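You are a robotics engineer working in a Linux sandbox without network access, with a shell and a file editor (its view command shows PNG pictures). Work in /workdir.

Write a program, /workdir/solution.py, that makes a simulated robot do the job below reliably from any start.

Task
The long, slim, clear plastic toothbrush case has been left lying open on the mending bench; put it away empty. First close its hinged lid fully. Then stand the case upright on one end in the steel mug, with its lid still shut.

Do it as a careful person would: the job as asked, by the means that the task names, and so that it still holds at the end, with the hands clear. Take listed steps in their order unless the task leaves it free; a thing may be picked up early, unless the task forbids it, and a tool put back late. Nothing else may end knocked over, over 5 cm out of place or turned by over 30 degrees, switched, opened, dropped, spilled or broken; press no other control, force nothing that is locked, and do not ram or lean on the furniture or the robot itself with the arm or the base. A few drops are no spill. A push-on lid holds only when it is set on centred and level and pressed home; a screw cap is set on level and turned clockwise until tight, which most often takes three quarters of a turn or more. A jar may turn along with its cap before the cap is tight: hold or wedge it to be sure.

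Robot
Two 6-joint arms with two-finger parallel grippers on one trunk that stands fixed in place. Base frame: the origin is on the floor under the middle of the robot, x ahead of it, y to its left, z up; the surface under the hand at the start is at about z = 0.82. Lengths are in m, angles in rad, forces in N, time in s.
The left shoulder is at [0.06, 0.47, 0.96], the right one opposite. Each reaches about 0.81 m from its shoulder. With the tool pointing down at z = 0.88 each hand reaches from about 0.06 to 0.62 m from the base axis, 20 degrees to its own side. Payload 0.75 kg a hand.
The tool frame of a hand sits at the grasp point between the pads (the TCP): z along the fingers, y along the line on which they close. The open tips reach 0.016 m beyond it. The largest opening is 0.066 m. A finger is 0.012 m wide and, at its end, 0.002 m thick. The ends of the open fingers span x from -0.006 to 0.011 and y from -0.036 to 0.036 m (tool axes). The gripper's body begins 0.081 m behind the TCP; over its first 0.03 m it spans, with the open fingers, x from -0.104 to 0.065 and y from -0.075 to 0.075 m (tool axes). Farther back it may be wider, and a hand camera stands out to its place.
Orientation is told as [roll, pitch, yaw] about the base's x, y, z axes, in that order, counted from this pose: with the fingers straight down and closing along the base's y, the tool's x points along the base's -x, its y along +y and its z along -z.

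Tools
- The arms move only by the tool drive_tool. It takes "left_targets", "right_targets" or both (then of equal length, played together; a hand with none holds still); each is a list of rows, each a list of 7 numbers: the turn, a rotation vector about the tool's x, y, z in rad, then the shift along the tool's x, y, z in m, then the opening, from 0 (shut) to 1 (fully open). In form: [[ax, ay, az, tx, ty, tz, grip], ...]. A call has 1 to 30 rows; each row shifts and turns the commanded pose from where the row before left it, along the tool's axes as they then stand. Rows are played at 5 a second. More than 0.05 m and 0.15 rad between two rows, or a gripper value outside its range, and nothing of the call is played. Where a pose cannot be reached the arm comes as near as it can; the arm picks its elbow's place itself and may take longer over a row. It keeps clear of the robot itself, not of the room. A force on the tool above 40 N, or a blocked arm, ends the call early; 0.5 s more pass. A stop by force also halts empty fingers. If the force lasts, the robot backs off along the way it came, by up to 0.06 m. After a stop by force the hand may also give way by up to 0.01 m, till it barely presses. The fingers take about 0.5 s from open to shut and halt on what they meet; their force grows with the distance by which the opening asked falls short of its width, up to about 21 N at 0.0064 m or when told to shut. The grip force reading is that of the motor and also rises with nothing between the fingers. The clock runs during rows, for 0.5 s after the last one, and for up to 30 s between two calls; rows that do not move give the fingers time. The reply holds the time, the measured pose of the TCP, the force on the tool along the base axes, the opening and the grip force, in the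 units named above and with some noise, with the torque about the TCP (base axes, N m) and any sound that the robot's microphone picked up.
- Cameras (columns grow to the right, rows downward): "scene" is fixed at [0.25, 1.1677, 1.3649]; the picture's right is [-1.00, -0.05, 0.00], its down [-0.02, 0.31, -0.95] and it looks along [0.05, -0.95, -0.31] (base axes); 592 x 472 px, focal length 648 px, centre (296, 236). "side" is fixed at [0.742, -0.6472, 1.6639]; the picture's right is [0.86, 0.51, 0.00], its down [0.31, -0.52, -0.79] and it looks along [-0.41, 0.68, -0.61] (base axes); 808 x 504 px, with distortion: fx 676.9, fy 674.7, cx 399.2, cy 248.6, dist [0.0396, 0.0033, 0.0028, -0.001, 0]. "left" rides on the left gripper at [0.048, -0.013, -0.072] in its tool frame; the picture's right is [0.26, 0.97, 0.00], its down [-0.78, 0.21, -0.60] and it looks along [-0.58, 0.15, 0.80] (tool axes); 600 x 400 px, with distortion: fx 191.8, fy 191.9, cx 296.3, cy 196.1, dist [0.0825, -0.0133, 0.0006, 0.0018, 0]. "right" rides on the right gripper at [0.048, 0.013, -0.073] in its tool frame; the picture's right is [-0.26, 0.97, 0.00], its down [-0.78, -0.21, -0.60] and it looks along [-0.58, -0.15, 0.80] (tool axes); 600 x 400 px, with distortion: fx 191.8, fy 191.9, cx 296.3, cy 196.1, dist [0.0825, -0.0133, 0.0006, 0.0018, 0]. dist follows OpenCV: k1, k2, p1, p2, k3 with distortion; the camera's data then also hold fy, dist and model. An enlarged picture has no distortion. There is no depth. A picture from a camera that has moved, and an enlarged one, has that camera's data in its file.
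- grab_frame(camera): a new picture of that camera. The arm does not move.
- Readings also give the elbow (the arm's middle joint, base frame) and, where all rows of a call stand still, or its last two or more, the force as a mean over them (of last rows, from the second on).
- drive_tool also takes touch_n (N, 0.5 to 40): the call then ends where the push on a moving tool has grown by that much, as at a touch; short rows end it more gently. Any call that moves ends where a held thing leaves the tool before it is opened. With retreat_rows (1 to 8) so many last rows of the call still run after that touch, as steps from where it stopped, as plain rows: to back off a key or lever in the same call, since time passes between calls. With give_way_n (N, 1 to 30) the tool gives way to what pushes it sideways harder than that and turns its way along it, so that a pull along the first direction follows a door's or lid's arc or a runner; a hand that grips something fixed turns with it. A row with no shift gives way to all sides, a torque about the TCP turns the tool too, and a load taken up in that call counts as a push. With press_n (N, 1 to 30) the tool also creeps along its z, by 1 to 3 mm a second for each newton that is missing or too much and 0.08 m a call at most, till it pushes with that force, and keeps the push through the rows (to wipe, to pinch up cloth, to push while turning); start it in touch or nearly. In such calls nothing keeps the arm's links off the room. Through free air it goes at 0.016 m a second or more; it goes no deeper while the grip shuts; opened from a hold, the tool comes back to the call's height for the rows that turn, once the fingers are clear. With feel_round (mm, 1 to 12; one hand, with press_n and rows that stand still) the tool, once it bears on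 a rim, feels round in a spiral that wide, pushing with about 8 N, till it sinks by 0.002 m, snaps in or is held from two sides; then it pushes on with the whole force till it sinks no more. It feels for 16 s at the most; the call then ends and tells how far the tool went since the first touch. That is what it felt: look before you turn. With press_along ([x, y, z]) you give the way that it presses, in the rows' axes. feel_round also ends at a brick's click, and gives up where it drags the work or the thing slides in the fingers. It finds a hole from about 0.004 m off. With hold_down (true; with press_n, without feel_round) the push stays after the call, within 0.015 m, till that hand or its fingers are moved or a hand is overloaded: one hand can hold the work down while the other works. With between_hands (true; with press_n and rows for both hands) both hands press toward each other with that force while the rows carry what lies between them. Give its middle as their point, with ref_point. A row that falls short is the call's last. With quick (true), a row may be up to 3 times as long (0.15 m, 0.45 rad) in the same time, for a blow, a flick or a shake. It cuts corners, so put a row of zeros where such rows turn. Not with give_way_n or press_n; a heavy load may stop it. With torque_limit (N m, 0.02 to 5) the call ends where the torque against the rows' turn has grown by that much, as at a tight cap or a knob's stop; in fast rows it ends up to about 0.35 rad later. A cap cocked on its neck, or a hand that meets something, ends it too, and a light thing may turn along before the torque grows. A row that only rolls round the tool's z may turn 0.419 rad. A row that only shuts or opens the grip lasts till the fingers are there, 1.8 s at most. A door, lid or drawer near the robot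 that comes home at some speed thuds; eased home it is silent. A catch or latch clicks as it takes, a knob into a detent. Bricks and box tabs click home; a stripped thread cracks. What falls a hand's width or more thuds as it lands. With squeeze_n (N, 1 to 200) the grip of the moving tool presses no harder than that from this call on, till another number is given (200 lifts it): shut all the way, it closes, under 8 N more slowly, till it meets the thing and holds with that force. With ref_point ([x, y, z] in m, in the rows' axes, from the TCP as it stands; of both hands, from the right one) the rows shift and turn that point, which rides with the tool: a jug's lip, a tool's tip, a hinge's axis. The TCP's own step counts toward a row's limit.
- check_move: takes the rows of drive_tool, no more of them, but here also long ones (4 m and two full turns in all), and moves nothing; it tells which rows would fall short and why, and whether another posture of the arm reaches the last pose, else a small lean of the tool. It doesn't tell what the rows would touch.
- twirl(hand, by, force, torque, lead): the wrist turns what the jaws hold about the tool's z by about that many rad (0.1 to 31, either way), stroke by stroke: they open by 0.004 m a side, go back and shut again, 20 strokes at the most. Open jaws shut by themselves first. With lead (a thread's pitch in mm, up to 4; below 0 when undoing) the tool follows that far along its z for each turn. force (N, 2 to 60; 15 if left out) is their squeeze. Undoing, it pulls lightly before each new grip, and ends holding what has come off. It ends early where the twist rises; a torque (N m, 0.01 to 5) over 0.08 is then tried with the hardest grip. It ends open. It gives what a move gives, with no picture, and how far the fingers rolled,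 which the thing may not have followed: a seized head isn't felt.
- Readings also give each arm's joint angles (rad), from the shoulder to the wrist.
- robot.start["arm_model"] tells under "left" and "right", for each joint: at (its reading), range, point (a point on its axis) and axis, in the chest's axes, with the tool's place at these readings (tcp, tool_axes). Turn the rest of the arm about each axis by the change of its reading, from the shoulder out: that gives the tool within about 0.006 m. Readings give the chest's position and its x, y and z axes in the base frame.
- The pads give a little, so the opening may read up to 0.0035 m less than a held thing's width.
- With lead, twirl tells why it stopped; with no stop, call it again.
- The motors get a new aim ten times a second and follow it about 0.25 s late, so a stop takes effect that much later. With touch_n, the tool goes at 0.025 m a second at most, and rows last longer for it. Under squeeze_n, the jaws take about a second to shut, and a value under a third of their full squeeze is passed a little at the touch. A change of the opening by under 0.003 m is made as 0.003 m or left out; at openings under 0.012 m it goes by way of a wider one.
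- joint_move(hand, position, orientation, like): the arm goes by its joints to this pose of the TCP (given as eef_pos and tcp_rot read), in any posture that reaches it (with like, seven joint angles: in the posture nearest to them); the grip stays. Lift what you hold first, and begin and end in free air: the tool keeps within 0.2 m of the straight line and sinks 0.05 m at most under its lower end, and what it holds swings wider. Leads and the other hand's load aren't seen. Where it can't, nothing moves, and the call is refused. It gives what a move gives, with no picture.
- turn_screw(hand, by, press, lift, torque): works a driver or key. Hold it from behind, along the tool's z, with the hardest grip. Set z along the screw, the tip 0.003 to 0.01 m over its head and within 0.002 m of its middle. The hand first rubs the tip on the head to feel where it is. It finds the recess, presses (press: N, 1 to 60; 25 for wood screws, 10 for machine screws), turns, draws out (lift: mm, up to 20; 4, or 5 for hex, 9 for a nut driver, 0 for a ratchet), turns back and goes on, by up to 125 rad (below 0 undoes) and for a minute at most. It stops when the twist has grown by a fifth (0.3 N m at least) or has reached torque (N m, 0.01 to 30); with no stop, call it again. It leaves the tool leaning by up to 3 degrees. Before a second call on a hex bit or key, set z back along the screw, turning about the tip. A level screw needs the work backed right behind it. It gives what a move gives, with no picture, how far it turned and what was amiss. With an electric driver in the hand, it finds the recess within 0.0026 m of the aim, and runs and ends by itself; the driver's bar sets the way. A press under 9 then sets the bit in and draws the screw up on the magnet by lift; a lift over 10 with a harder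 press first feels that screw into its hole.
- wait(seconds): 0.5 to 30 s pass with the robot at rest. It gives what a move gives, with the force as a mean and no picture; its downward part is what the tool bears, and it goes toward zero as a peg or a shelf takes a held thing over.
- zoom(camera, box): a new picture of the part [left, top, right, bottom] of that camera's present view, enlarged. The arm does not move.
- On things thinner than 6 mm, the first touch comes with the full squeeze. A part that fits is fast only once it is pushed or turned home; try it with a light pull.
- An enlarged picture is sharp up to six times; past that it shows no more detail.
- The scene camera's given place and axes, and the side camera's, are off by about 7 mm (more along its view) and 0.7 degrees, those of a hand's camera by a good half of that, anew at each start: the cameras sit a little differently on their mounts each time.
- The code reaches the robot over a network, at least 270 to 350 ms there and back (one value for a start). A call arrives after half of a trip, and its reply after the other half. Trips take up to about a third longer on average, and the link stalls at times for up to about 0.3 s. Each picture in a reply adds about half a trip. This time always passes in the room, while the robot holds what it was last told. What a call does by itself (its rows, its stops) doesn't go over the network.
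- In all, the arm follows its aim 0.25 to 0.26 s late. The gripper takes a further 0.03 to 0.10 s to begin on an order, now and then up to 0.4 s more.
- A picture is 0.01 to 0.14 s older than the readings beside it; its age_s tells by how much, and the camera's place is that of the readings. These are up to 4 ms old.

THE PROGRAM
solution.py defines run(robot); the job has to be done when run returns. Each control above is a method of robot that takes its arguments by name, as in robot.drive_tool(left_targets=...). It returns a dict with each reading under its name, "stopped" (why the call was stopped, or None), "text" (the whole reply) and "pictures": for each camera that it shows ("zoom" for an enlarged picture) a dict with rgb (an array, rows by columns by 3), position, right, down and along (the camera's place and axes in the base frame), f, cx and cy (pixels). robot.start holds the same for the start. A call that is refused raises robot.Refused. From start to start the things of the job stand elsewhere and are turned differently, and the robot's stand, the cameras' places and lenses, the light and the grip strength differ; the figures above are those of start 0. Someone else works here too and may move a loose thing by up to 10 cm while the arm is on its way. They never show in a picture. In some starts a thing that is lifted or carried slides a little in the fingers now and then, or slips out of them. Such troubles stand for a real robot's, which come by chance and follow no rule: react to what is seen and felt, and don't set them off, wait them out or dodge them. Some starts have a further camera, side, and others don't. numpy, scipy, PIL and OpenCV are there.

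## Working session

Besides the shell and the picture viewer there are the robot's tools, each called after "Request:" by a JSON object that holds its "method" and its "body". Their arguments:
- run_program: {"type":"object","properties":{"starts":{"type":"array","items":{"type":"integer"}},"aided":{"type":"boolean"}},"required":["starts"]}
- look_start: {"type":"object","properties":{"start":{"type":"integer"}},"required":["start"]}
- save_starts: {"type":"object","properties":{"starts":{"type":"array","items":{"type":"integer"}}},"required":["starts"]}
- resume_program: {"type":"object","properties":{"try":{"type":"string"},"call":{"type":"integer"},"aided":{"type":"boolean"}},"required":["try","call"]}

Start 0 reads:
time: 0.0
left_eef_pos: [0.2878, 0.2065, 1.1501]
left_tcp_rot: [0.009, 0.005, -0.002]
left_contact_force: [0.2, 0.1, -0.1]
left_torque: [-0.02, -0.02, 0.01]
left_grip_width: 0.0659
left_finger_force: 0.1
left_joint angles: [0.859, 0.016, 0.0, 1.246, 0.0, 1.888, 0.855]
left_elbow: [0.1021, 0.421, 1.2591]
right_eef_pos: [0.2878, -0.0374, 1.0931]
right_tcp_rot: [-0.012, 0.005, 0.002]
right_contact_force: [1.0, 1.2, 0.4]
right_torque: [-0.02, 0.04, -0.01]
right_grip_width: 0.0659
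right_finger_force: 0.1
right_joint angles: [1.087, 0.583, 0.0, 0.595, 0.0, 1.977, 1.084]
right_elbow: [0.1601, -0.2803, 1.1781]
chest position: [0.0, 0.0, 0.9598]
chest axes: [[1.0, 0.0, 0.0], [0.0, 1.0, 0.0], [0.0, 0.0, 1.0]]
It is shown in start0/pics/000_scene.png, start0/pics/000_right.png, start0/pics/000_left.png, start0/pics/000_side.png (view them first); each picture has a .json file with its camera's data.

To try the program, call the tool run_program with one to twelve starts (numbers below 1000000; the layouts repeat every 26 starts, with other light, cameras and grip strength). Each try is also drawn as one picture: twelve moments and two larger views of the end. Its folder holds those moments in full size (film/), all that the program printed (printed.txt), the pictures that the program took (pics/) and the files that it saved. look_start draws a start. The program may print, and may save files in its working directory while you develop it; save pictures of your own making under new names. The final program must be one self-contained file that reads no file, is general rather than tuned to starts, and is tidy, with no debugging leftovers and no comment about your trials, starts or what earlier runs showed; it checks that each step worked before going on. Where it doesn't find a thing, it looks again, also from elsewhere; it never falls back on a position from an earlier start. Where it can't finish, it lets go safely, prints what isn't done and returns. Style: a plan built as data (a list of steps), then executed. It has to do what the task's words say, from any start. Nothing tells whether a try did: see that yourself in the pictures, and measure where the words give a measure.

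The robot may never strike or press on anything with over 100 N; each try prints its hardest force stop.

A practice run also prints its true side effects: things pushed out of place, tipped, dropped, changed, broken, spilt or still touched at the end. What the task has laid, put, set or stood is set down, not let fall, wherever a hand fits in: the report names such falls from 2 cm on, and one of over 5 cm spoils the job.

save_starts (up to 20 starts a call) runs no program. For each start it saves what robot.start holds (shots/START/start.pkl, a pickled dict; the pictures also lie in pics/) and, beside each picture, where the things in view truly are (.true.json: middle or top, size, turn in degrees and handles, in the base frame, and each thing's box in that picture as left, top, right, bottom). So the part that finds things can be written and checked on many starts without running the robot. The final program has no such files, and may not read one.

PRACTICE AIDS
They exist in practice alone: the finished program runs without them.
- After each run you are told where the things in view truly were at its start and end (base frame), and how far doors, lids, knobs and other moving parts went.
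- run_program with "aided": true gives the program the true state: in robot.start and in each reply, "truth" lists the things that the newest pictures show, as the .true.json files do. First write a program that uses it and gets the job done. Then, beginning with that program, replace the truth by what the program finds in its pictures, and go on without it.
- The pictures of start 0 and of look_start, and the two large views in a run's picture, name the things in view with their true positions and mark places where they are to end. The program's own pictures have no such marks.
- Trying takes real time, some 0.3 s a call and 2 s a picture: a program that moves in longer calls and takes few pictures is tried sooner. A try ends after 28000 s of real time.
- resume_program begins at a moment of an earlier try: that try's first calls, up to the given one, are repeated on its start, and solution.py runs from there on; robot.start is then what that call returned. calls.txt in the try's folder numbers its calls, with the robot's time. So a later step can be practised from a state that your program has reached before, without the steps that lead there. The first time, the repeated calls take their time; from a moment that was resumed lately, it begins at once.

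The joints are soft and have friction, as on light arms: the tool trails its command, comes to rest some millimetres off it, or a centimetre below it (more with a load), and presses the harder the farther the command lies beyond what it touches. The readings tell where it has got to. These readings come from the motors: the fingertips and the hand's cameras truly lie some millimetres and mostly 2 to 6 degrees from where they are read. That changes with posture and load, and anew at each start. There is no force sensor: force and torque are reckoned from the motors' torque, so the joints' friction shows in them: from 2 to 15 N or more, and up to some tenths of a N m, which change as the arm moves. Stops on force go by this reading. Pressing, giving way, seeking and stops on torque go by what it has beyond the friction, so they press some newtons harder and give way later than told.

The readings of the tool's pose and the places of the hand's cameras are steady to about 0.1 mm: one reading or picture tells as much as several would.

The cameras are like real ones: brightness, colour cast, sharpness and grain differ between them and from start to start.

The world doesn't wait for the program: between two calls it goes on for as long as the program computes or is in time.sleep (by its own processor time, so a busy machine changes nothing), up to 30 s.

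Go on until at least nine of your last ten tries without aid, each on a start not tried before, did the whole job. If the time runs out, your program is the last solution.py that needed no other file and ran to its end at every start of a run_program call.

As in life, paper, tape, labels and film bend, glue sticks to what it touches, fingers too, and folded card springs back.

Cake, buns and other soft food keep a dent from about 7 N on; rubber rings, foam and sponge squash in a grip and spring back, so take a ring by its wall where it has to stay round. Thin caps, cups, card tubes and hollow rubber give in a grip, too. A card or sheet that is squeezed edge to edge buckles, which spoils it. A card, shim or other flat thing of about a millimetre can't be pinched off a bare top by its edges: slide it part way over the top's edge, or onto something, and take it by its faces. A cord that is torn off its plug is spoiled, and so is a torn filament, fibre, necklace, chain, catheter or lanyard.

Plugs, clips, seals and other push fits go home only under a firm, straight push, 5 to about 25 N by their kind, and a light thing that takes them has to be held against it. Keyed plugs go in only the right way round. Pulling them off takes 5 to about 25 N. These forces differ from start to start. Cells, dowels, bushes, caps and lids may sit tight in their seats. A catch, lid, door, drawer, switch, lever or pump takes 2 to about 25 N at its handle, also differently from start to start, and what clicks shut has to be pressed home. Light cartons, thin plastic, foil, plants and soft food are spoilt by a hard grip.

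```bash
cd /workdir; ls -laR . | head -50; cat start0/pics/*.json; nproc; free -g; python3 -c "import cv2, scipy, numpy; print(cv2.__version__, scipy.__version__, numpy.__version__)"; pip list 2>/dev/null
```

```text
.:
total 16
drwxr-xr-x  4 agent agent 4096 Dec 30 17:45 .
drwxr-xr-x 22 root  root  4096 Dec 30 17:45 ..
drwxr-xr-x  2 agent agent 4096 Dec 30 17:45 pics
drwxr-xr-x  3 agent agent 4096 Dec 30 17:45 start0

./pics:
total 8
drwxr-xr-x 2 agent agent 4096 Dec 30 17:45 .
drwxr-xr-x 4 agent agent 4096 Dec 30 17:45 ..

./start0:
total 12
drwxr-xr-x 3 agent agent 4096 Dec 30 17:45 .
drwxr-xr-x 4 agent agent 4096 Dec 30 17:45 ..
drwxr-xr-x 2 agent agent 4096 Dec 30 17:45 pics

./start0/pics:
total 1716
drwxr-xr-x 2 agent agent   4096 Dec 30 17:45 .
drwxr-xr-x 3 agent agent   4096 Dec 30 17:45 ..
-rw-r--r-- 1 agent agent    274 Jan  1  1970 000_left.json
-rw-r--r-- 1 agent agent 407276 Jan  1  1970 000_left.png
-rw-r--r-- 1 agent agent    279 Jan  1  1970 000_right.json
-rw-r--r-- 1 agent agent 307501 Jan  1  1970 000_right.png
-rw-r--r-- 1 agent agent    196 Jan  1  1970 000_scene.json
-rw-r--r-- 1 agent agent 438059 Jan  1  1970 000_scene.png
-rw-r--r-- 1 agent agent    273 Jan  1  1970 000_side.json
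-rw-r--r-- 1 agent agent 569895 Jan  1  1970 000_side.png
{"position": [0.2394, 0.1943, 1.223], "right": [-0.2543, 0.9671, 0.011], "down": [0.7796, 0.1983, 0.5941], "along": [0.5724, 0.1596, -0.8043], "f": 191.8, "cx": 296.3, "cy": 196.1, "fy": 191.9, "dist": [0.0825, -0.0133, 0.0006, 0.0018, 0], "model": "radial", "age_s": 0.036}{"position": [0.2405, -0.0232, 1.1666], "right": [0.2536, 0.9672, -0.0114], "down": [0.7802, -0.1975, 0.5936], "along": [0.5719, -0.1594, -0.8047], "f": 191.8, "cx": 296.3, "cy": 196.1, "fy": 191.9, "dist": [0.0825, -0.0133, 0.0006, 0.0018, 0], "model": "radial", "age_s": 0.042}{"position": [0.25, 1.1677, 1.3649], "right": [-0.9986, -0.0534, 0.0], "down": [-0.0166, 0.3108, -0.9503], "along": [0.0508, -0.949, -0.3113], "f": 648.4, "cx": 296.0, "cy": 236.0, "age_s": 0.063}{"position": [0.742, -0.6472, 1.6639], "right": [0.8579, 0.5138, 0.0], "down": [0.3137, -0.5238, -0.792], "along": [-0.4069, 0.6795, -0.6105], "f": 676.9, "cx": 399.2, "cy": 248.6, "fy": 674.7, "dist": [0.0396, 0.0033, 0.0028, -0.001, 0], "model": "radial", "age_s": 0.096}2
               total        used        free      shared  buff/cache   available
Mem:               3           0           3           0           0           3
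Swap:              0           0           0
4.12.0 1.16.1 2.3.5
```

View /workdir/start0/pics/000_scene.png

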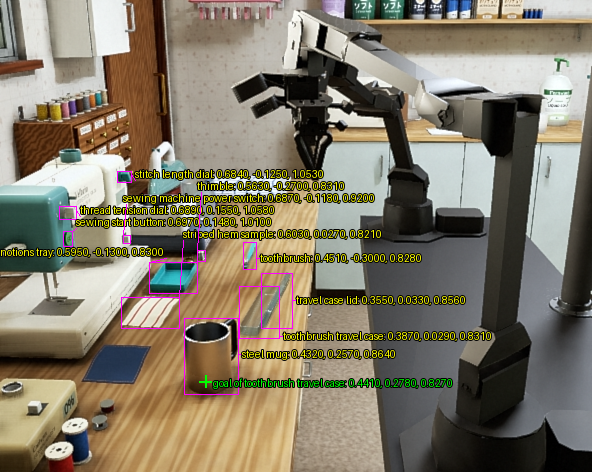

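View /workdir/start0/pics/000_right.png

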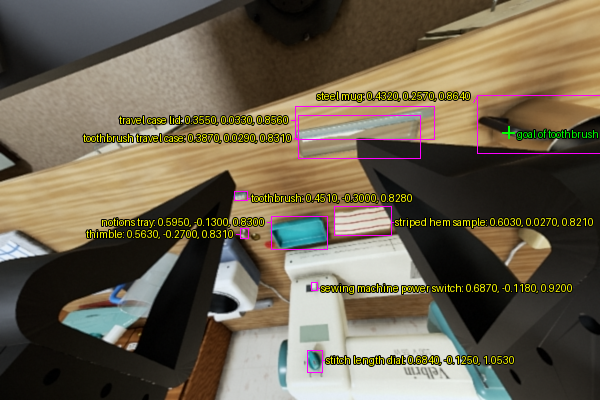

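View /workdir/start0/pics/000_left.png

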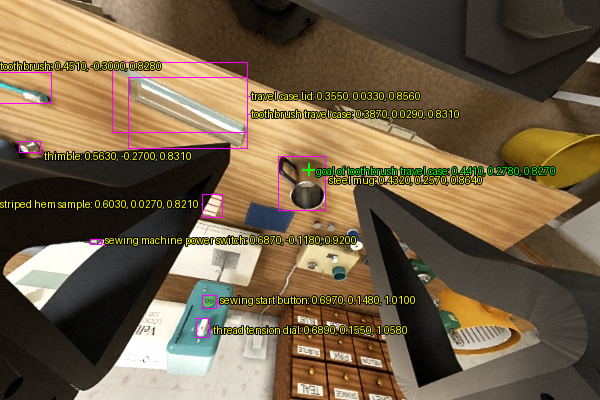

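View /workdir/start0/pics/000_side.png

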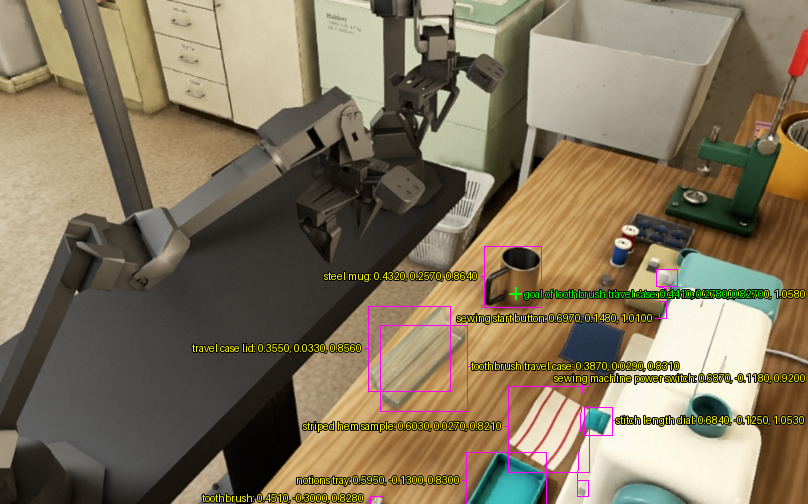

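Request:
{"method": "save_starts", "body": {"starts": [0,1,2,3,4,5,6,7,8,9,10,11,12,13,14,15,16,17,18,19]}}

```text
shots/0: start.pkl, pics/000_scene.true.json, pics/000_right.true.json, pics/000_left.true.json, pics/000_side.true.json
shots/1: start.pkl, pics/000_scene.true.json, pics/000_right.true.json, pics/000_left.true.json, pics/000_side.true.json
shots/2: start.pkl, pics/000_scene.true.json, pics/000_right.true.json, pics/000_left.true.json, pics/000_side.true.json
shots/3: start.pkl, pics/000_scene.true.json, pics/000_right.true.json, pics/000_left.true.json, pics/000_side.true.json
shots/4: start.pkl, pics/000_scene.true.json, pics/000_right.true.json, pics/000_left.true.json, pics/000_side.true.json
shots/5: start.pkl, pics/000_scene.true.json, pics/000_right.true.json, pics/000_left.true.json, pics/000_side.true.json
shots/6: start.pkl, pics/000_scene.true.json, pics/000_right.true.json, pics/000_left.true.json, pics/000_side.true.json
shots/7: start.pkl, pics/000_scene.true.json, pics/000_right.true.json, pics/000_left.true.json, pics/000_side.true.json
shots/8: start.pkl, pics/000_scene.true.json, pics/000_right.true.json, pics/000_left.true.json, pics/000_side.true.json
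shots/9: start.pkl, pics/000_scene.true.json, pics/000_right.true.json, pics/000_left.true.json, pics/000_side.true.json
shots/10: start.pkl, pics/000_scene.true.json, pics/000_right.true.json, pics/000_left.true.json, pics/000_side.true.json
shots/11: start.pkl, pics/000_scene.true.json, pics/000_right.true.json, pics/000_left.true.json, pics/000_side.true.json
shots/12: start.pkl, pics/000_scene.true.json, pics/000_right.true.json, pics/000_left.true.json, pics/000_side.true.json
shots/13: start.pkl, pics/000_scene.true.json, pics/000_right.true.json, pics/000_left.true.json, pics/000_side.true.json
shots/14: start.pkl, pics/000_scene.true.json, pics/000_right.true.json, pics/000_left.true.json, pics/000_side.true.json
shots/15: start.pkl, pics/000_scene.true.json, pics/000_right.true.json, pics/000_left.true.json, pics/000_side.true.json
shots/16: start.pkl, pics/000_scene.true.json, pics/000_right.true.json, pics/000_left.true.json, pics/000_side.true.json
shots/17: start.pkl, pics/000_scene.true.json, pics/000_right.true.json, pics/000_left.true.json, pics/000_side.true.json
shots/18: start.pkl, pics/000_scene.true.json, pics/000_right.true.json, pics/000_left.true.json, pics/000_side.true.json
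shots/19: start.pkl, pics/000_scene.true.json, pics/000_right.true.json, pics/000_left.true.json, pics/000_side.true.json
```

```bash
cd /workdir; ls shots/0 shots/0/pics; cat shots/0/pics/000_scene.true.json; echo; python3 -c "
import pickle
s=pickle.load(open('shots/0/start.pkl','rb'))
for k,v in s.items():
    if k=='pictures':
        for c,p in v.items(): print(c,{a:(b if a!='rgb' else b.shape) for a,b in p.items()})
    else: print(k,':',v)
"
```

```text
shots/0:
pics
start.pkl

shots/0/pics:
000_left.json
000_left.png
000_left.true.json
000_right.json
000_right.png
000_right.true.json
000_scene.json
000_scene.png
000_scene.true.json
000_side.json
000_side.png
000_side.true.json
{"time_s": 0.0, "things": [{"name": "travel case lid", "centre": [0.355, 0.033, 0.856], "handles": [[0.351, 0.034, 0.874]], "moves": "turns", "axis": [-0.12, -0.99, 0.0], "pivot": [0.369, 0.031, 0.842], "now": 110.0, "shut_open": [0.0, 110.0], "box": [261, 273, 292, 328]}, {"name": "toothbrush travel case", "centre": [0.387, 0.029, 0.831], "size": [0.194, 0.036, 0.022], "yaw": 83.0, "tilt": 0, "foot_top_z": [0.82, 0.842], "box": [239, 286, 279, 338]}, {"name": "steel mug", "centre": [0.432, 0.257, 0.864], "size": [0.116, 0.07, 0.088], "yaw": 66.0, "tilt": 0, "foot_top_z": [0.82, 0.908], "box": [184, 318, 238, 394]}, {"name": "toothbrush", "centre": [0.451, -0.3, 0.828], "size": [0.18, 0.011, 0.016], "yaw": 90.0, "tilt": 0, "foot_top_z": [0.82, 0.836], "box": [243, 242, 256, 269]}, {"name": "stitch length dial", "centre": [0.684, -0.125, 1.053], "handles": [[0.679, -0.125, 1.053]], "moves": "turns", "axis": [1.0, 0.0, 0.0], "pivot": [0.695, -0.125, 1.053], "now": 60.0, "shut_open": [0.0, 180.0], "box": [117, 171, 131, 182]}, {"name": "notions tray", "centre": [0.595, -0.13, 0.83], "size":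 [0.13, 0.075, 0.02], "yaw": -90.0, "tilt": 0, "foot_top_z": [0.82, 0.84], "box": [149, 262, 197, 293]}, {"name": "thread tension dial", "centre": [0.689, 0.155, 1.058], "handles": [[0.684, 0.155, 1.058]], "moves": "turns", "axis": [1.0, 0.0, 0.0], "pivot": [0.7, 0.155, 1.058], "now": 90.0, "shut_open": [0.0, 180.0], "box": [59, 206, 76, 219]}, {"name": "striped hem sample", "centre": [0.603, 0.027, 0.821], "corners": [[0.561, -0.032, 0.822], [0.634, -0.043, 0.821], [0.643, 0.087, 0.821], [0.57, 0.097, 0.822]], "top_z": 0.823, "own_corners": [[0.57, 0.097, 0.822], [0.561, -0.032, 0.822], [0.634, -0.043, 0.821], [0.643, 0.087, 0.821]], "lies_open": 1.0, "box": [121, 297, 179, 328]}, {"name": "sewing start button", "centre": [0.697, 0.148, 1.01], "handles": [[0.695, 0.148, 1.01]], "moves": "slides", "axis": [1.0, 0.0, 0.0], "now": -0.0, "shut_open": [0.0, 0.003], "box": [63, 231, 72, 246]}, {"name": "sewing machine power switch", "centre": [0.687, -0.118, 0.92], "handles": [[0.686, -0.118, 0.92]], "moves": "slides", "axis": [0.0, -1.0, 0.0], "now": 0.0, "shut_open": [0.0, 0.014], "box": [123, 235, 130, 243]}, {"name": "thimble", "centre": [0.563, -0.27, 0.831], "size": [0.019, 0.019, 0.022], "yaw": 90.0, "tilt": 0, "foot_top_z": [0.82, 0.842], "box": [197, 250, 205, 261]}]}
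stopped : None
text : time: 0.0
left_eef_pos: [0.2878, 0.2065, 1.1501]
left_tcp_rot: [0.009, 0.005, -0.002]
left_contact_force: [0.2, 0.1, -0.1]
left_torque: [-0.02, -0.02, 0.01]
left_grip_width: 0.0659
left_finger_force: 0.1
left_joint angles: [0.859, 0.016, 0.0, 1.246, 0.0, 1.888, 0.855]
left_elbow: [0.1021, 0.421, 1.2591]
right_eef_pos: [0.2878, -0.0374, 1.0931]
right_tcp_rot: [-0.012, 0.005, 0.002]
right_contact_force: [1.0, 1.2, 0.4]
right_torque: [-0.02, 0.04, -0.01]
right_grip_width: 0.0659
right_finger_force: 0.1
right_joint angles: [1.087, 0.583, 0.0, 0.595, 0.0, 1.977, 1.084]
right_elbow: [0.1601, -0.2803, 1.1781]
chest position: [0.0, 0.0, 0.9598]
chest axes: [[1.0, 0.0, 0.0], [0.0, 1.0, 0.0], [0.0, 0.0, 1.0]]
time : 0.0
left_eef_pos : [0.2878, 0.2065, 1.1501]
left_tcp_rot : [0.009, 0.005, -0.002]
left_contact_force : [0.2, 0.1, -0.1]
left_torque : [-0.02, -0.02, 0.01]
left_grip_width : 0.0659
left_finger_force : 0.1
left_joint angles : [0.859, 0.016, 0.0, 1.246, 0.0, 1.888, 0.855]
left_elbow : [0.1021, 0.421, 1.2591]
right_eef_pos : [0.2878, -0.0374, 1.0931]
right_tcp_rot : [-0.012, 0.005, 0.002]
right_contact_force : [1.0, 1.2, 0.4]
right_torque : [-0.02, 0.04, -0.01]
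right_grip_width : 0.0659
right_finger_force : 0.1
right_joint angles : [1.087, 0.583, 0.0, 0.595, 0.0, 1.977, 1.084]
right_elbow : [0.1601, -0.2803, 1.1781]
chest position : [0.0, 0.0, 0.9598]
chest axes : [[1.0, 0.0, 0.0], [0.0, 1.0, 0.0], [0.0, 0.0, 1.0]]
scene {'position': array([0.25  , 1.1677, 1.3649]), 'right': array([-0.9986, -0.0534,  0.    ]), 'down': array([-0.0166,  0.3108, -0.9503]), 'along': array([ 0.0508, -0.949 , -0.3113]), 'f': 648.4, 'cx': 296.0, 'cy': 236.0, 'age_s': 0.063, 'rgb': (472, 592, 3)}
right {'position': array([ 0.2405, -0.0232,  1.1666]), 'right': array([ 0.2536,  0.9672, -0.0114]), 'down': array([ 0.7802, -0.1975,  0.5936]), 'along': array([ 0.5719, -0.1594, -0.8047]), 'f': 191.8, 'cx': 296.3, 'cy': 196.1, 'fy': 191.9, 'dist': array([ 0.0825, -0.0133,  0.0006,  0.0018,  0.    ]), 'model': 'radial', 'age_s': 0.042, 'rgb': (400, 600, 3)}
left {'position': array([0.2394, 0.1943, 1.223 ]), 'right': array([-0.2543,  0.9671,  0.011 ]), 'down': array([0.7796, 0.1983, 0.5941]), 'along': array([ 0.5724,  0.1596, -0.8043]), 'f': 191.8, 'cx': 296.3, 'cy': 196.1, 'fy': 191.9, 'dist': array([ 0.0825, -0.0133,  0.0006,  0.0018,  0.    ]), 'model': 'radial', 'age_s': 0.036, 'rgb': (400, 600, 3)}
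side {'position': array([ 0.742 , -0.6472,  1.6639]), 'right': array([0.8579, 0.5138, 0.    ]), 'down': array([ 0.3137, -0.5238, -0.792 ]), 'along': array([-0.4069,  0.6795, -0.6105]), 'f': 676.9, 'cx': 399.2, 'cy': 248.6, 'fy': 674.7, 'dist': array([ 0.0396,  0.0033,  0.0028, -0.001 ,  0.    ]), 'model': 'radial', 'age_s': 0.096, 'rgb': (504, 808, 3)}
arm_model : {'left': {'at': [0.85835, 0.01641, 0.0, 1.24669, -0.0007, 1.88827, 0.85539], 'range': [[-3.05433, 3.05433], [-1.81514, 1.22173], [0.0, 0.0], [0.03491, 3.10669], [-3.05433, 3.05433], [-1.8326, 2.19911], [-3.05433, 3.05433]], 'point': [[0.06, 0.47, -0.048], [0.06, 0.47, 0.0], [0.06, 0.47, 0.0], [0.1022, 0.4212, 0.299], [0.2268, 0.277, 0.3595], [0.2891, 0.2048, 0.3898], [0.2884, 0.2057, 0.2851]], 'axis': [[0.0, 0.0, -1.0], [0.7568, 0.6537, 0.0], [0.0, 0.0, 0.0], [0.7568, 0.6537, 0.0], [-0.623, 0.7212, -0.3028], [0.7566, 0.6538, 0.0006], [0.006, -0.0079, 1.0]], 'slides': [False, False, False, False, False, False, False], 'tcp': [0.2879, 0.2064, 0.1901], 'tool_axes': [[-1.0, 0.002, 0.0052], [0.002, 1.0, 0.0079], [-0.0052, 0.0079, -1.0]]}, 'right': {'at': [1.08664, 0.58224, 0.0, 0.59481, 0.00035, 1.97816, 1.08367], 'range': [[-3.05433, 3.05433], [-1.81514, 1.22173], [0.0, 0.0], [0.03491, 3.10669], [-3.05433, 3.05433], [-1.8326, 2.19911], [-3.05433, 3.05433]], 'point': [[0.06, -0.47, -0.0481], [0.06, -0.47, 0.0], [0.06, -0.47, 0.0], [0.16, -0.28, 0.2178], [0.2459, -0.1165, 0.2945], [0.2889, -0.0348, 0.3329], [0.2882, -0.036, 0.2281]], 'axis': [[0.0, 0.0, 1.0], [-0.885, 0.4655, 0.0], [0.0, 0.0, 0.0], [-0.885, 0.4655, 0.0], [0.4299, 0.8174, 0.3835], [-0.8851, 0.4654, 0.0003], [-0.0066, -0.012, -0.9999]], 'slides': [False, False, False, False, False, False, False], 'tcp': [0.2877, -0.0372, 0.1331], 'tool_axes': [[-1.0, -0.0021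, 0.0058], [-0.0022, 0.9999, -0.012], [-0.0058, -0.012, -0.9999]]}}
```

Request:
{"method": "save_starts", "body": {"starts": [20,21,22,23,24,25,26,27,28,29,30,31,32,33,34,35,36,37,38,39]}}

```text
shots/20: start.pkl, pics/000_scene.true.json, pics/000_right.true.json, pics/000_left.true.json, pics/000_side.true.json
shots/21: start.pkl, pics/000_scene.true.json, pics/000_right.true.json, pics/000_left.true.json, pics/000_side.true.json
shots/22: start.pkl, pics/000_scene.true.json, pics/000_right.true.json, pics/000_left.true.json, pics/000_side.true.json
shots/23: start.pkl, pics/000_scene.true.json, pics/000_right.true.json, pics/000_left.true.json, pics/000_side.true.json
shots/24: start.pkl, pics/000_scene.true.json, pics/000_right.true.json, pics/000_left.true.json, pics/000_side.true.json
shots/25: start.pkl, pics/000_scene.true.json, pics/000_right.true.json, pics/000_left.true.json, pics/000_side.true.json
shots/26: start.pkl, pics/000_scene.true.json, pics/000_right.true.json, pics/000_left.true.json, pics/000_side.true.json
shots/27: start.pkl, pics/000_scene.true.json, pics/000_right.true.json, pics/000_left.true.json, pics/000_side.true.json
shots/28: start.pkl, pics/000_scene.true.json, pics/000_right.true.json, pics/000_left.true.json, pics/000_side.true.json
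shots/29: start.pkl, pics/000_scene.true.json, pics/000_right.true.json, pics/000_left.true.json, pics/000_side.true.json
shots/30: start.pkl, pics/000_scene.true.json, pics/000_right.true.json, pics/000_left.true.json, pics/000_side.true.json
shots/31: start.pkl, pics/000_scene.true.json, pics/000_right.true.json, pics/000_left.true.json, pics/000_side.true.json
shots/32: start.pkl, pics/000_scene.true.json, pics/000_right.true.json, pics/000_left.true.json, pics/000_side.true.json
shots/33: start.pkl, pics/000_scene.true.json, pics/000_right.true.json, pics/000_left.true.json, pics/000_side.true.json
shots/34: start.pkl, pics/000_scene.true.json, pics/000_right.true.json, pics/000_left.true.json, pics/000_side.true.json
shots/35: start.pkl, pics/000_scene.true.json, pics/000_right.true.json, pics/000_left.true.json, pics/000_side.true.json
shots/36: start.pkl, pics/000_scene.true.json, pics/000_right.true.json, pics/000_left.true.json, pics/000_side.true.json
shots/37: start.pkl, pics/000_scene.true.json, pics/000_right.true.json, pics/000_left.true.json, pics/000_side.true.json
shots/38: start.pkl, pics/000_scene.true.json, pics/000_right.true.json, pics/000_left.true.json, pics/000_side.true.json
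shots/39: start.pkl, pics/000_scene.true.json, pics/000_right.true.json, pics/000_left.true.json, pics/000_side.true.json
```

```bash
cd /workdir; cat > summ.py <<'E'
import json,glob,pickle,os
for s in sorted(int(d) for d in os.listdir('shots')):
    T={}
    for f in glob.glob(f'shots/{s}/pics/*.true.json'):
        for t in json.load(open(f))['things']: T[t['name']]=t
    st=pickle.load(open(f'shots/{s}/start.pkl','rb'))
    c=T.get('toothbrush travel case');l=T.get('travel case lid');m=T.get('steel mug');b=T.get('toothbrush')
    print(s,'case',c['centre'],c['size'],c['yaw'],'lid',l['centre'],l['axis'],l['pivot'],l['now'],l['handles'])
    print('    mug',m['centre'],m['size'],m['yaw'],'brush',b and (b['centre'],b['yaw']), list(st['pictures']), st['left_eef_pos'],st['right_eef_pos'], st['pictures']['scene']['position'])
E
python3 summ.py
```

```text
0 case [0.387, 0.029, 0.831] [0.194, 0.036, 0.022] 83.0 lid [0.355, 0.033, 0.856] [-0.12, -0.99, 0.0] [0.369, 0.031, 0.842] 110.0 [[0.351, 0.034, 0.874]]
    mug [0.432, 0.257, 0.864] [0.116, 0.07, 0.088] 66.0 brush ([0.451, -0.3, 0.828], 90.0) ['scene', 'right', 'left', 'side'] [0.2878, 0.2065, 1.1501] [0.2878, -0.0374, 1.0931] [0.25   1.1677 1.3649]
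1 case [0.403, -0.027, 0.831] [0.194, 0.036, 0.022] 100.0 lid [0.371, -0.033, 0.856] [0.18, -0.98, 0.0] [0.385, -0.03, 0.842] 110.0 [[0.367, -0.034, 0.874]]
    mug [0.369, 0.304, 0.864] [0.116, 0.07, 0.088] 29.0 brush ([0.308, -0.3, 0.828], 90.0) ['scene', 'right', 'left', 'side'] [0.2938, 0.1977, 1.0947] [0.281, -0.0722, 1.0938] [0.9421 0.4253 1.3335]
2 case [0.444, -0.057, 0.831] [0.194, 0.036, 0.022] -132.0 lid [0.468, -0.079, 0.856] [0.67, 0.75, 0.0] [0.457, -0.069, 0.842] 110.0 [[0.471, -0.081, 0.874]]
    mug [0.374, 0.212, 0.864] [0.116, 0.07, 0.088] -120.0 brush ([0.42, -0.263, 0.828], 90.0) ['scene', 'right', 'left', 'side'] [0.2781, 0.0815, 1.0939] [0.2654, -0.116, 1.0941] [0.7092 0.7307 1.2306]
3 case [0.411, 0.009, 0.831] [0.194, 0.036, 0.022] 18.0 lid [0.401, 0.04, 0.856] [-0.95, -0.31, 0.0] [0.405, 0.026, 0.842] 110.0 [[0.399, 0.044, 0.874]]
    mug [0.433, 0.329, 0.864] [0.116, 0.07, 0.088] 24.0 brush ([0.42, -0.246, 0.828], 90.0) ['scene', 'right', 'left', 'side'] [0.2987, 0.1904, 1.0941] [0.287, -0.0438, 1.0924] [0.2748 1.2211 1.3889]
4 case [0.356, -0.085, 0.831] [0.194, 0.036, 0.022] 75.0 lid [0.324, -0.076, 0.856] [-0.26, -0.97, 0.0] [0.339, -0.08, 0.842] 110.0 [[0.321, -0.075, 0.874]]
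    mug [0.337, 0.238, 0.864] [0.116, 0.07, 0.088] -82.0 brush ([0.42, -0.235, 0.828], 90.0) ['scene', 'right', 'left', 'side'] [0.2802, 0.0747, 1.0936] [0.3023, -0.1853, 1.1259] [-0.2739 -0.5128  1.2407]
5 case [0.426, 0.063, 0.831] [0.194, 0.036, 0.022] 165.0 lid [0.417, 0.032, 0.856] [0.97, -0.26, 0.0] [0.421, 0.046, 0.842] 110.0 [[0.416, 0.028, 0.874]]
    mug [0.469, 0.193, 0.864] [0.116, 0.07, 0.088] -66.0 brush ([0.42, -0.234, 0.828], 90.0) ['scene', 'right', 'left', 'side'] [0.3417, 0.2422, 1.0945] [0.2862, -0.0492, 1.0934] [ 0.9012 -0.2482  1.3233]
6 case [0.438, -0.078, 0.831] [0.194, 0.036, 0.022] -13.0 lid [0.445, -0.046, 0.856] [-0.98, 0.22, 0.0] [0.442, -0.06, 0.842] 110.0 [[0.446, -0.042, 0.874]]
    mug [0.475, 0.122, 0.864] [0.116, 0.07, 0.088] 144.0 brush ([0.42, -0.386, 0.828], 90.0) ['scene', 'right', 'left', 'side'] [0.2808, 0.0738, 1.094] [0.2619, -0.1252, 1.0947] [ 0.2279 -0.6567  1.2808]
7 case [0.424, 0.07, 0.831] [0.194, 0.036, 0.022] -139.0 lid [0.445, 0.045, 0.856] [0.76, 0.65, 0.0] [0.436, 0.056, 0.842] 110.0 [[0.448, 0.042, 0.874]]
    mug [0.486, 0.32, 0.864] [0.116, 0.07, 0.088] -54.0 brush ([0.42, -0.215, 0.828], 90.0) ['scene', 'right', 'left', 'side'] [0.2725, 0.2261, 1.1603] [0.2834, -0.0647, 1.0938] [0.8798 0.6648 1.1846]
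8 case [0.439, -0.306, 0.831] [0.194, 0.036, 0.022] 138.0 lid [0.417, -0.33, 0.856] [0.74, -0.67, 0.0] [0.427, -0.319, 0.842] 110.0 [[0.414, -0.333, 0.874]]
    mug [0.464, 0.059, 0.864] [0.116, 0.07, 0.088] 169.0 brush ([0.47, -0.542, 0.828], 90.0) ['scene', 'right', 'left', 'side'] [0.3962, 0.4695, 1.0914] [0.3379, -0.3494, 1.0957] [0.9522 0.6623 1.4165]
9 case [0.434, -0.227, 0.831] [0.194, 0.036, 0.022] 20.0 lid [0.423, -0.196, 0.856] [-0.94, -0.34, 0.0] [0.428, -0.21, 0.842] 110.0 [[0.422, -0.192, 0.874]]
    mug [0.479, 0.157, 0.864] [0.116, 0.07, 0.088] -17.0 brush ([0.42, -0.42, 0.828], 90.0) ['scene', 'right', 'left', 'side'] [0.2896, 0.0234, 1.0928] [0.3143, -0.2769, 1.1603] [0.7087 0.6544 1.2572]
10 case [0.461, -0.158, 0.831] [0.194, 0.036, 0.022] 119.0 lid [0.432, -0.174, 0.856] [0.48, -0.88, 0.0] [0.445, -0.167, 0.842] 110.0 [[0.429, -0.176, 0.874]]
    mug [0.37, 0.028, 0.864] [0.116, 0.07, 0.088] 52.0 brush ([0.42, -0.52, 0.828], 90.0) ['scene', 'right', 'left', 'side'] [0.2898, 0.0217, 1.0932] [0.3382, -0.2464, 1.0948] [ 0.4024 -0.8051  1.2496]
11 case [0.392, -0.259, 0.831] [0.194, 0.036, 0.022] 103.0 lid [0.36, -0.266, 0.856] [0.22, -0.98, 0.0] [0.374, -0.263, 0.842] 110.0 [[0.356, -0.267, 0.874]]
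    mug [0.356, 0.066, 0.864] [0.116, 0.07, 0.088] -85.0 brush ([0.42, -0.492, 0.828], 90.0) ['scene', 'right', 'left', 'side'] [0.3002, 0.4701, 1.158] [0.3454, -0.4439, 1.1661] [0.8014 0.731  1.2858]
12 case [0.435, 0.08, 0.831] [0.194, 0.036, 0.022] 132.0 lid [0.411, 0.058, 0.856] [0.67, -0.74, 0.0] [0.422, 0.068, 0.842] 110.0 [[0.408, 0.055, 0.874]]
    mug [0.404, 0.247, 0.864] [0.116, 0.07, 0.088] 32.0 brush ([0.42, -0.224, 0.828], 90.0) ['scene', 'right', 'left', 'side'] [0.3096, 0.2815, 1.0953] [0.2891, -0.0206, 1.0937] [0.7672 0.7189 1.2096]
13 case [0.382, -0.216, 0.831] [0.194, 0.036, 0.022] -99.0 lid [0.414, -0.221, 0.856] [0.16, 0.99, 0.0] [0.4, -0.219, 0.842] 110.0 [[0.418, -0.222, 0.874]]
    mug [0.491, -0.016, 0.864] [0.116, 0.07, 0.088] 30.0 brush ([0.42, -0.571, 0.828], 90.0) ['scene', 'right', 'left', 'side'] [0.3974, 0.4707, 1.1243] [0.3761, -0.3884, 1.1291] [-0.3994 -0.4152  1.1735]
14 case [0.404, -0.137, 0.831] [0.194, 0.036, 0.022] 51.0 lid [0.378, -0.117, 0.856] [-0.63, -0.78, 0.0] [0.39, -0.126, 0.842] 110.0 [[0.375, -0.114, 0.874]]
    mug [0.348, 0.123, 0.864] [0.116, 0.07, 0.088] -93.0 brush ([0.42, -0.437, 0.828], 90.0) ['scene', 'right', 'left', 'side'] [0.2845, 0.0591, 1.0937] [0.3438, -0.2787, 1.0947] [-0.2803 -0.4793  1.3046]
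15 case [0.387, 0.106, 0.831] [0.194, 0.036, 0.022] -151.0 lid [0.403, 0.077, 0.856] [0.87, 0.49, 0.0] [0.396, 0.09, 0.842] 110.0 [[0.405, 0.074, 0.874]]
    mug [0.395, 0.326, 0.864] [0.116, 0.07, 0.088] -66.0 brush None ['scene', 'right', 'left', 'side'] [0.39, 0.4178, 1.1216] [0.3007, -0.4704, 1.1585] [0.9326 0.6093 1.1976]
16 case [0.412, -0.065, 0.831] [0.194, 0.036, 0.022] -49.0 lid [0.437, -0.044, 0.856] [-0.65, 0.76, 0.0] [0.426, -0.053, 0.842] 110.0 [[0.44, -0.041, 0.874]]
    mug [0.504, 0.268, 0.864] [0.116, 0.07, 0.088] -11.0 brush ([0.47, -0.294, 0.828], 90.0) ['scene', 'right', 'left', 'side'] [0.3115, 0.17, 1.0944] [0.2616, -0.1245, 1.0941] [ 0.6633 -0.9682  1.2807]
17 case [0.458, -0.061, 0.831] [0.194, 0.036, 0.022] 81.0 lid [0.426, -0.056, 0.856] [-0.15, -0.99, 0.0] [0.44, -0.058, 0.842] 110.0 [[0.422, -0.055, 0.874]]
    mug [0.388, 0.199, 0.864] [0.116, 0.07, 0.088] 129.0 brush ([0.36, -0.35, 0.828], 90.0) ['scene', 'right', 'left', 'side'] [0.2662, 0.1155, 1.0946] [0.2679, -0.1105, 1.0939] [0.9677 0.4202 1.2394]
18 case [0.456, -0.003, 0.831] [0.194, 0.036, 0.022] -142.0 lid [0.476, -0.029, 0.856] [0.78, 0.62, 0.0] [0.467, -0.017, 0.842] 110.0 [[0.479, -0.032, 0.874]]
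    mug [0.478, 0.314, 0.864] [0.116, 0.07, 0.088] -154.0 brush ([0.42, -0.233, 0.828], 90.0) ['scene', 'right', 'left', 'side'] [0.2613, 0.127, 1.0941] [0.2806, -0.0745, 1.0934] [0.7295 0.8322 1.1645]
19 case [0.328, -0.049, 0.831] [0.194, 0.036, 0.022] -92.0 lid [0.361, -0.05, 0.856] [0.03, 1.0, 0.0] [0.346, -0.05, 0.842] 110.0 [[0.365, -0.05, 0.874]]
    mug [0.407, 0.288, 0.864] [0.116, 0.07, 0.088] -13.0 brush ([0.42, -0.34, 0.828], 90.0) ['scene', 'right', 'left', 'side'] [0.2598, 0.1286, 1.094] [0.2637, -0.1216, 1.0948] [0.9985 0.9177 1.2017]
20 case [0.441, -0.097, 0.831] [0.194, 0.036, 0.022] 166.0 lid [0.433, -0.129, 0.856] [0.97, -0.24, 0.0] [0.437, -0.114, 0.842] 110.0 [[0.432, -0.132, 0.874]]
    mug [0.526, 0.242, 0.864] [0.116, 0.07, 0.088] 69.0 brush ([0.47, -0.34, 0.828], 90.0) ['scene', 'right', 'left', 'side'] [0.2628, 0.1228, 1.0943] [0.3007, -0.1882, 1.1354] [ 0.526  -0.6316  1.334 ]
21 case [0.37, -0.254, 0.831] [0.194, 0.036, 0.022] -143.0 lid [0.39, -0.28, 0.856] [0.8, 0.6, 0.0] [0.381, -0.268, 0.842] 110.0 [[0.392, -0.283, 0.874]]
    mug [0.384, -0.025, 0.864] [0.116, 0.07, 0.088] -52.0 brush ([0.42, -0.52, 0.828], 90.0) ['scene', 'right', 'left', 'side'] [0.3964, 0.4695, 1.0919] [0.3191, -0.346, 1.096] [-0.5166 -0.1696  1.3539]
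22 case [0.354, -0.169, 0.831] [0.194, 0.036, 0.022] 76.0 lid [0.322, -0.161, 0.856] [-0.24, -0.97, 0.0] [0.337, -0.165, 0.842] 110.0 [[0.318, -0.16, 0.874]]
    mug [0.487, 0.229, 0.864] [0.116, 0.07, 0.088] -134.0 brush ([0.42, -0.419, 0.828], 90.0) ['scene', 'right', 'left', 'side'] [0.2843, 0.0576, 1.0931] [0.3391, -0.2452, 1.0948] [1.0291 0.1694 1.3364]
23 case [0.405, -0.06, 0.831] [0.194, 0.036, 0.022] 174.0 lid [0.402, -0.092, 0.856] [1.0, -0.1, 0.0] [0.403, -0.078, 0.842] 110.0 [[0.401, -0.096, 0.874]]
    mug [0.413, 0.283, 0.864] [0.116, 0.07, 0.088] -152.0 brush ([0.42, -0.24, 0.828], 90.0) ['scene', 'right', 'left', 'side'] [0.2603, 0.1292, 1.1281] [0.2734, -0.0955, 1.0933] [0.9358 0.484  1.3373]
24 case [0.435, 0.047, 0.831] [0.194, 0.036, 0.022] -61.0 lid [0.464, 0.063, 0.856] [-0.49, 0.87, 0.0] [0.451, 0.056, 0.842] 110.0 [[0.467, 0.065, 0.874]]
    mug [0.373, 0.406, 0.864] [0.116, 0.07, 0.088] 27.0 brush ([0.42, -0.154, 0.828], 90.0) ['scene', 'right', 'left', 'side'] [0.4253, 0.4192, 1.0945] [0.2858, -0.0475, 1.0929] [0.8383 0.7699 1.2894]
25 case [0.362, -0.312, 0.831] [0.194, 0.036, 0.022] 59.0 lid [0.334, -0.295, 0.856] [-0.52, -0.85, 0.0] [0.347, -0.303, 0.842] 110.0 [[0.331, -0.293, 0.874]]
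    mug [0.457, -0.128, 0.864] [0.116, 0.07, 0.088] 35.0 brush ([0.42, -0.57, 0.828], 90.0) ['scene', 'right', 'left', 'side'] [0.3969, 0.4696, 1.0913] [0.3415, -0.4584, 1.0956] [-0.5248 -0.1436  1.3404]
26 case [0.387, 0.029, 0.831] [0.194, 0.036, 0.022] 83.0 lid [0.355, 0.033, 0.856] [-0.12, -0.99, 0.0] [0.369, 0.031, 0.842] 110.0 [[0.351, 0.034, 0.874]]
    mug [0.432, 0.257, 0.864] [0.116, 0.07, 0.088] 66.0 brush ([0.451, -0.3, 0.828], 90.0) ['scene', 'right', 'left', 'side'] [0.3269, 0.2614, 1.0945] [0.2882, -0.0329, 1.0932] [-0.3095  0.5069  1.2332]
27 case [0.403, -0.027, 0.831] [0.194, 0.036, 0.022] 100.0 lid [0.371, -0.033, 0.856] [0.18, -0.98, 0.0] [0.385, -0.03, 0.842] 110.0 [[0.367, -0.033, 0.874]]
    mug [0.369, 0.304, 0.864] [0.116, 0.07, 0.088] 29.0 brush ([0.308, -0.3, 0.828], 90.0) ['scene', 'right', 'left', 'side'] [0.2936, 0.1977, 1.0947] [0.2773, -0.0868, 1.094] [ 0.6343 -0.542   1.2875]
28 case [0.444, -0.057, 0.831] [0.194, 0.036, 0.022] -132.0 lid [0.468, -0.079, 0.856] [0.67, 0.75, 0.0] [0.457, -0.069, 0.842] 110.0 [[0.471, -0.081, 0.874]]
    mug [0.374, 0.212, 0.864] [0.116, 0.07, 0.088] -120.0 brush ([0.42, -0.263, 0.828], 90.0) ['scene', 'right', 'left', 'side'] [0.3158, 0.1602, 1.0946] [0.2621, -0.1237, 1.0944] [ 0.694  -0.5802  1.2913]
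29 case [0.411, 0.009, 0.831] [0.194, 0.036, 0.022] 18.0 lid [0.401, 0.04, 0.856] [-0.95, -0.31, 0.0] [0.405, 0.026, 0.842] 110.0 [[0.399, 0.044, 0.874]]
    mug [0.433, 0.329, 0.864] [0.116, 0.07, 0.088] 24.0 brush ([0.42, -0.246, 0.828], 90.0) ['scene', 'right', 'left', 'side'] [0.2801, 0.2171, 1.1477] [0.2882, -0.0355, 1.0928] [ 0.8499 -0.7297  1.477 ]
30 case [0.356, -0.085, 0.831] [0.194, 0.036, 0.022] 75.0 lid [0.324, -0.076, 0.856] [-0.26, -0.97, 0.0] [0.339, -0.08, 0.842] 110.0 [[0.321, -0.075, 0.874]]
    mug [0.337, 0.238, 0.864] [0.116, 0.07, 0.088] -82.0 brush ([0.42, -0.235, 0.828], 90.0) ['scene', 'right', 'left', 'side'] [0.2677, 0.1126, 1.0938] [0.2609, -0.1277, 1.0945] [0.9214 0.4206 1.192 ]
31 case [0.426, 0.063, 0.831] [0.194, 0.036, 0.022] 165.0 lid [0.417, 0.031, 0.856] [0.97, -0.26, 0.0] [0.421, 0.046, 0.842] 110.0 [[0.416, 0.028, 0.874]]
    mug [0.469, 0.193, 0.864] [0.116, 0.07, 0.088] -66.0 brush ([0.42, -0.234, 0.828], 90.0) ['scene', 'right', 'left', 'side'] [0.29, 0.2041, 1.15] [0.2815, -0.0711, 1.0939] [0.9221 0.4548 1.2538]
32 case [0.438, -0.078, 0.831] [0.194, 0.036, 0.022] -13.0 lid [0.445, -0.046, 0.856] [-0.98, 0.22, 0.0] [0.442, -0.06, 0.842] 110.0 [[0.446, -0.042, 0.874]]
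    mug [0.475, 0.123, 0.864] [0.116, 0.07, 0.088] 144.0 brush ([0.42, -0.386, 0.828], 90.0) ['scene', 'right', 'left', 'side'] [0.2744, 0.0954, 1.0944] [0.2677, -0.1124, 1.0945] [ 0.832  -0.4642  1.3229]
33 case [0.424, 0.07, 0.831] [0.194, 0.036, 0.022] -139.0 lid [0.445, 0.045, 0.856] [0.76, 0.65, 0.0] [0.436, 0.056, 0.842] 110.0 [[0.448, 0.042, 0.874]]
    mug [0.486, 0.32, 0.864] [0.116, 0.07, 0.088] -54.0 brush ([0.42, -0.215, 0.828], 90.0) ['scene', 'right', 'left', 'side'] [0.3075, 0.2834, 1.1381] [0.2887, -0.0307, 1.0931] [ 0.5088 -0.4914  1.3331]
34 case [0.439, -0.306, 0.831] [0.194, 0.036, 0.022] 138.0 lid [0.417, -0.33, 0.856] [0.74, -0.67, 0.0] [0.427, -0.319, 0.842] 110.0 [[0.414, -0.333, 0.874]]
    mug [0.464, 0.059, 0.864] [0.116, 0.07, 0.088] 169.0 brush ([0.47, -0.542, 0.828], 90.0) ['scene', 'right', 'left', 'side'] [0.3008, 0.4699, 1.1569] [0.3291, -0.407, 1.1608] [1.0532 0.6024 1.274 ]
35 case [0.434, -0.227, 0.831] [0.194, 0.036, 0.022] 20.0 lid [0.423, -0.196, 0.856] [-0.94, -0.34, 0.0] [0.428, -0.21, 0.842] 110.0 [[0.422, -0.192, 0.874]]
    mug [0.479, 0.157, 0.864] [0.116, 0.07, 0.088] -17.0 brush ([0.42, -0.42, 0.828], 90.0) ['scene', 'right', 'left', 'side'] [0.2883, 0.0354, 1.0928] [0.3373, -0.2479, 1.0953] [ 0.919  -0.5305  1.3109]
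36 case [0.461, -0.158, 0.831] [0.194, 0.036, 0.022] 119.0 lid [0.432, -0.174, 0.856] [0.48, -0.88, 0.0] [0.445, -0.167, 0.842] 110.0 [[0.429, -0.176, 0.874]]
    mug [0.37, 0.028, 0.864] [0.116, 0.07, 0.088] 52.0 brush ([0.42, -0.52, 0.828], 90.0) ['scene', 'right', 'left', 'side'] [0.2869, 0.0477, 1.0935] [0.3394, -0.2448, 1.095] [0.9178 0.4135 1.1426]
37 case [0.392, -0.259, 0.831] [0.194, 0.036, 0.022] 103.0 lid [0.36, -0.266, 0.856] [0.22, -0.98, 0.0] [0.374, -0.263, 0.842] 110.0 [[0.356, -0.267, 0.874]]
    mug [0.356, 0.066, 0.864] [0.116, 0.07, 0.088] -85.0 brush ([0.42, -0.492, 0.828], 90.0) ['scene', 'right', 'left', 'side'] [0.3968, 0.4701, 1.1311] [0.3077, -0.3744, 1.1366] [-0.4799 -0.4039  1.2692]
38 case [0.435, 0.08, 0.831] [0.194, 0.036, 0.022] 132.0 lid [0.411, 0.058, 0.856] [0.67, -0.74, 0.0] [0.422, 0.068, 0.842] 110.0 [[0.408, 0.055, 0.874]]
    mug [0.404, 0.247, 0.864] [0.116, 0.07, 0.088] 32.0 brush ([0.42, -0.224, 0.828], 90.0) ['scene', 'right', 'left', 'side'] [0.3217, 0.268, 1.1364] [0.3005, -0.4705, 1.1582] [0.9054 0.4815 1.333 ]
39 case [0.382, -0.216, 0.831] [0.194, 0.036, 0.022] -99.0 lid [0.414, -0.221, 0.856] [0.16, 0.99, 0.0] [0.4, -0.219, 0.842] 110.0 [[0.418, -0.222, 0.874]]
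    mug [0.491, -0.016, 0.864] [0.116, 0.07, 0.088] 30.0 brush ([0.42, -0.571, 0.828], 90.0) ['scene', 'right', 'left', 'side'] [0.3966, 0.4707, 1.0894] [0.4039, -0.3448, 1.0944] [-0.3401 -0.364   1.3629]
```

```bash
cd /workdir; cat > mont.py <<'E'
import sys,cv2,numpy as np
def mont(files,out,cols,scale=1.0,labels=None):
    ims=[cv2.imread(f) if isinstance(f,str) else f for f in files]
    ims=[cv2.resize(i,None,fx=scale,fy=scale,interpolation=cv2.INTER_AREA if scale<1 else cv2.INTER_CUBIC) for i in ims]
    h=max(i.shape[0] for i in ims);w=max(i.shape[1] for i in ims)
    rows=(len(ims)+cols-1)//cols
    M=np.zeros((rows*h,cols*w,3),np.uint8)
    for k,i in enumerate(ims):
        r,c=divmod(k,cols)
        M[r*h:r*h+i.shape[0],c*w:c*w+i.shape[1]]=i
        if labels: cv2.putText(M,str(labels[k]),(c*w+4,r*h+16),0,0.5,(0,255,255),1)
    cv2.imwrite(out,M)
E
mkdir -p v; python3 -c "
from mont import mont
S=range(1,10)
mont([f'shots/{s}/pics/000_scene.png' for s in S],'v/a.png',3,1,list(S))
mont([f'shots/{s}/pics/000_right.png' for s in S],'v/b.png',3,1,list(S))
"
```

```text
(no output)
```

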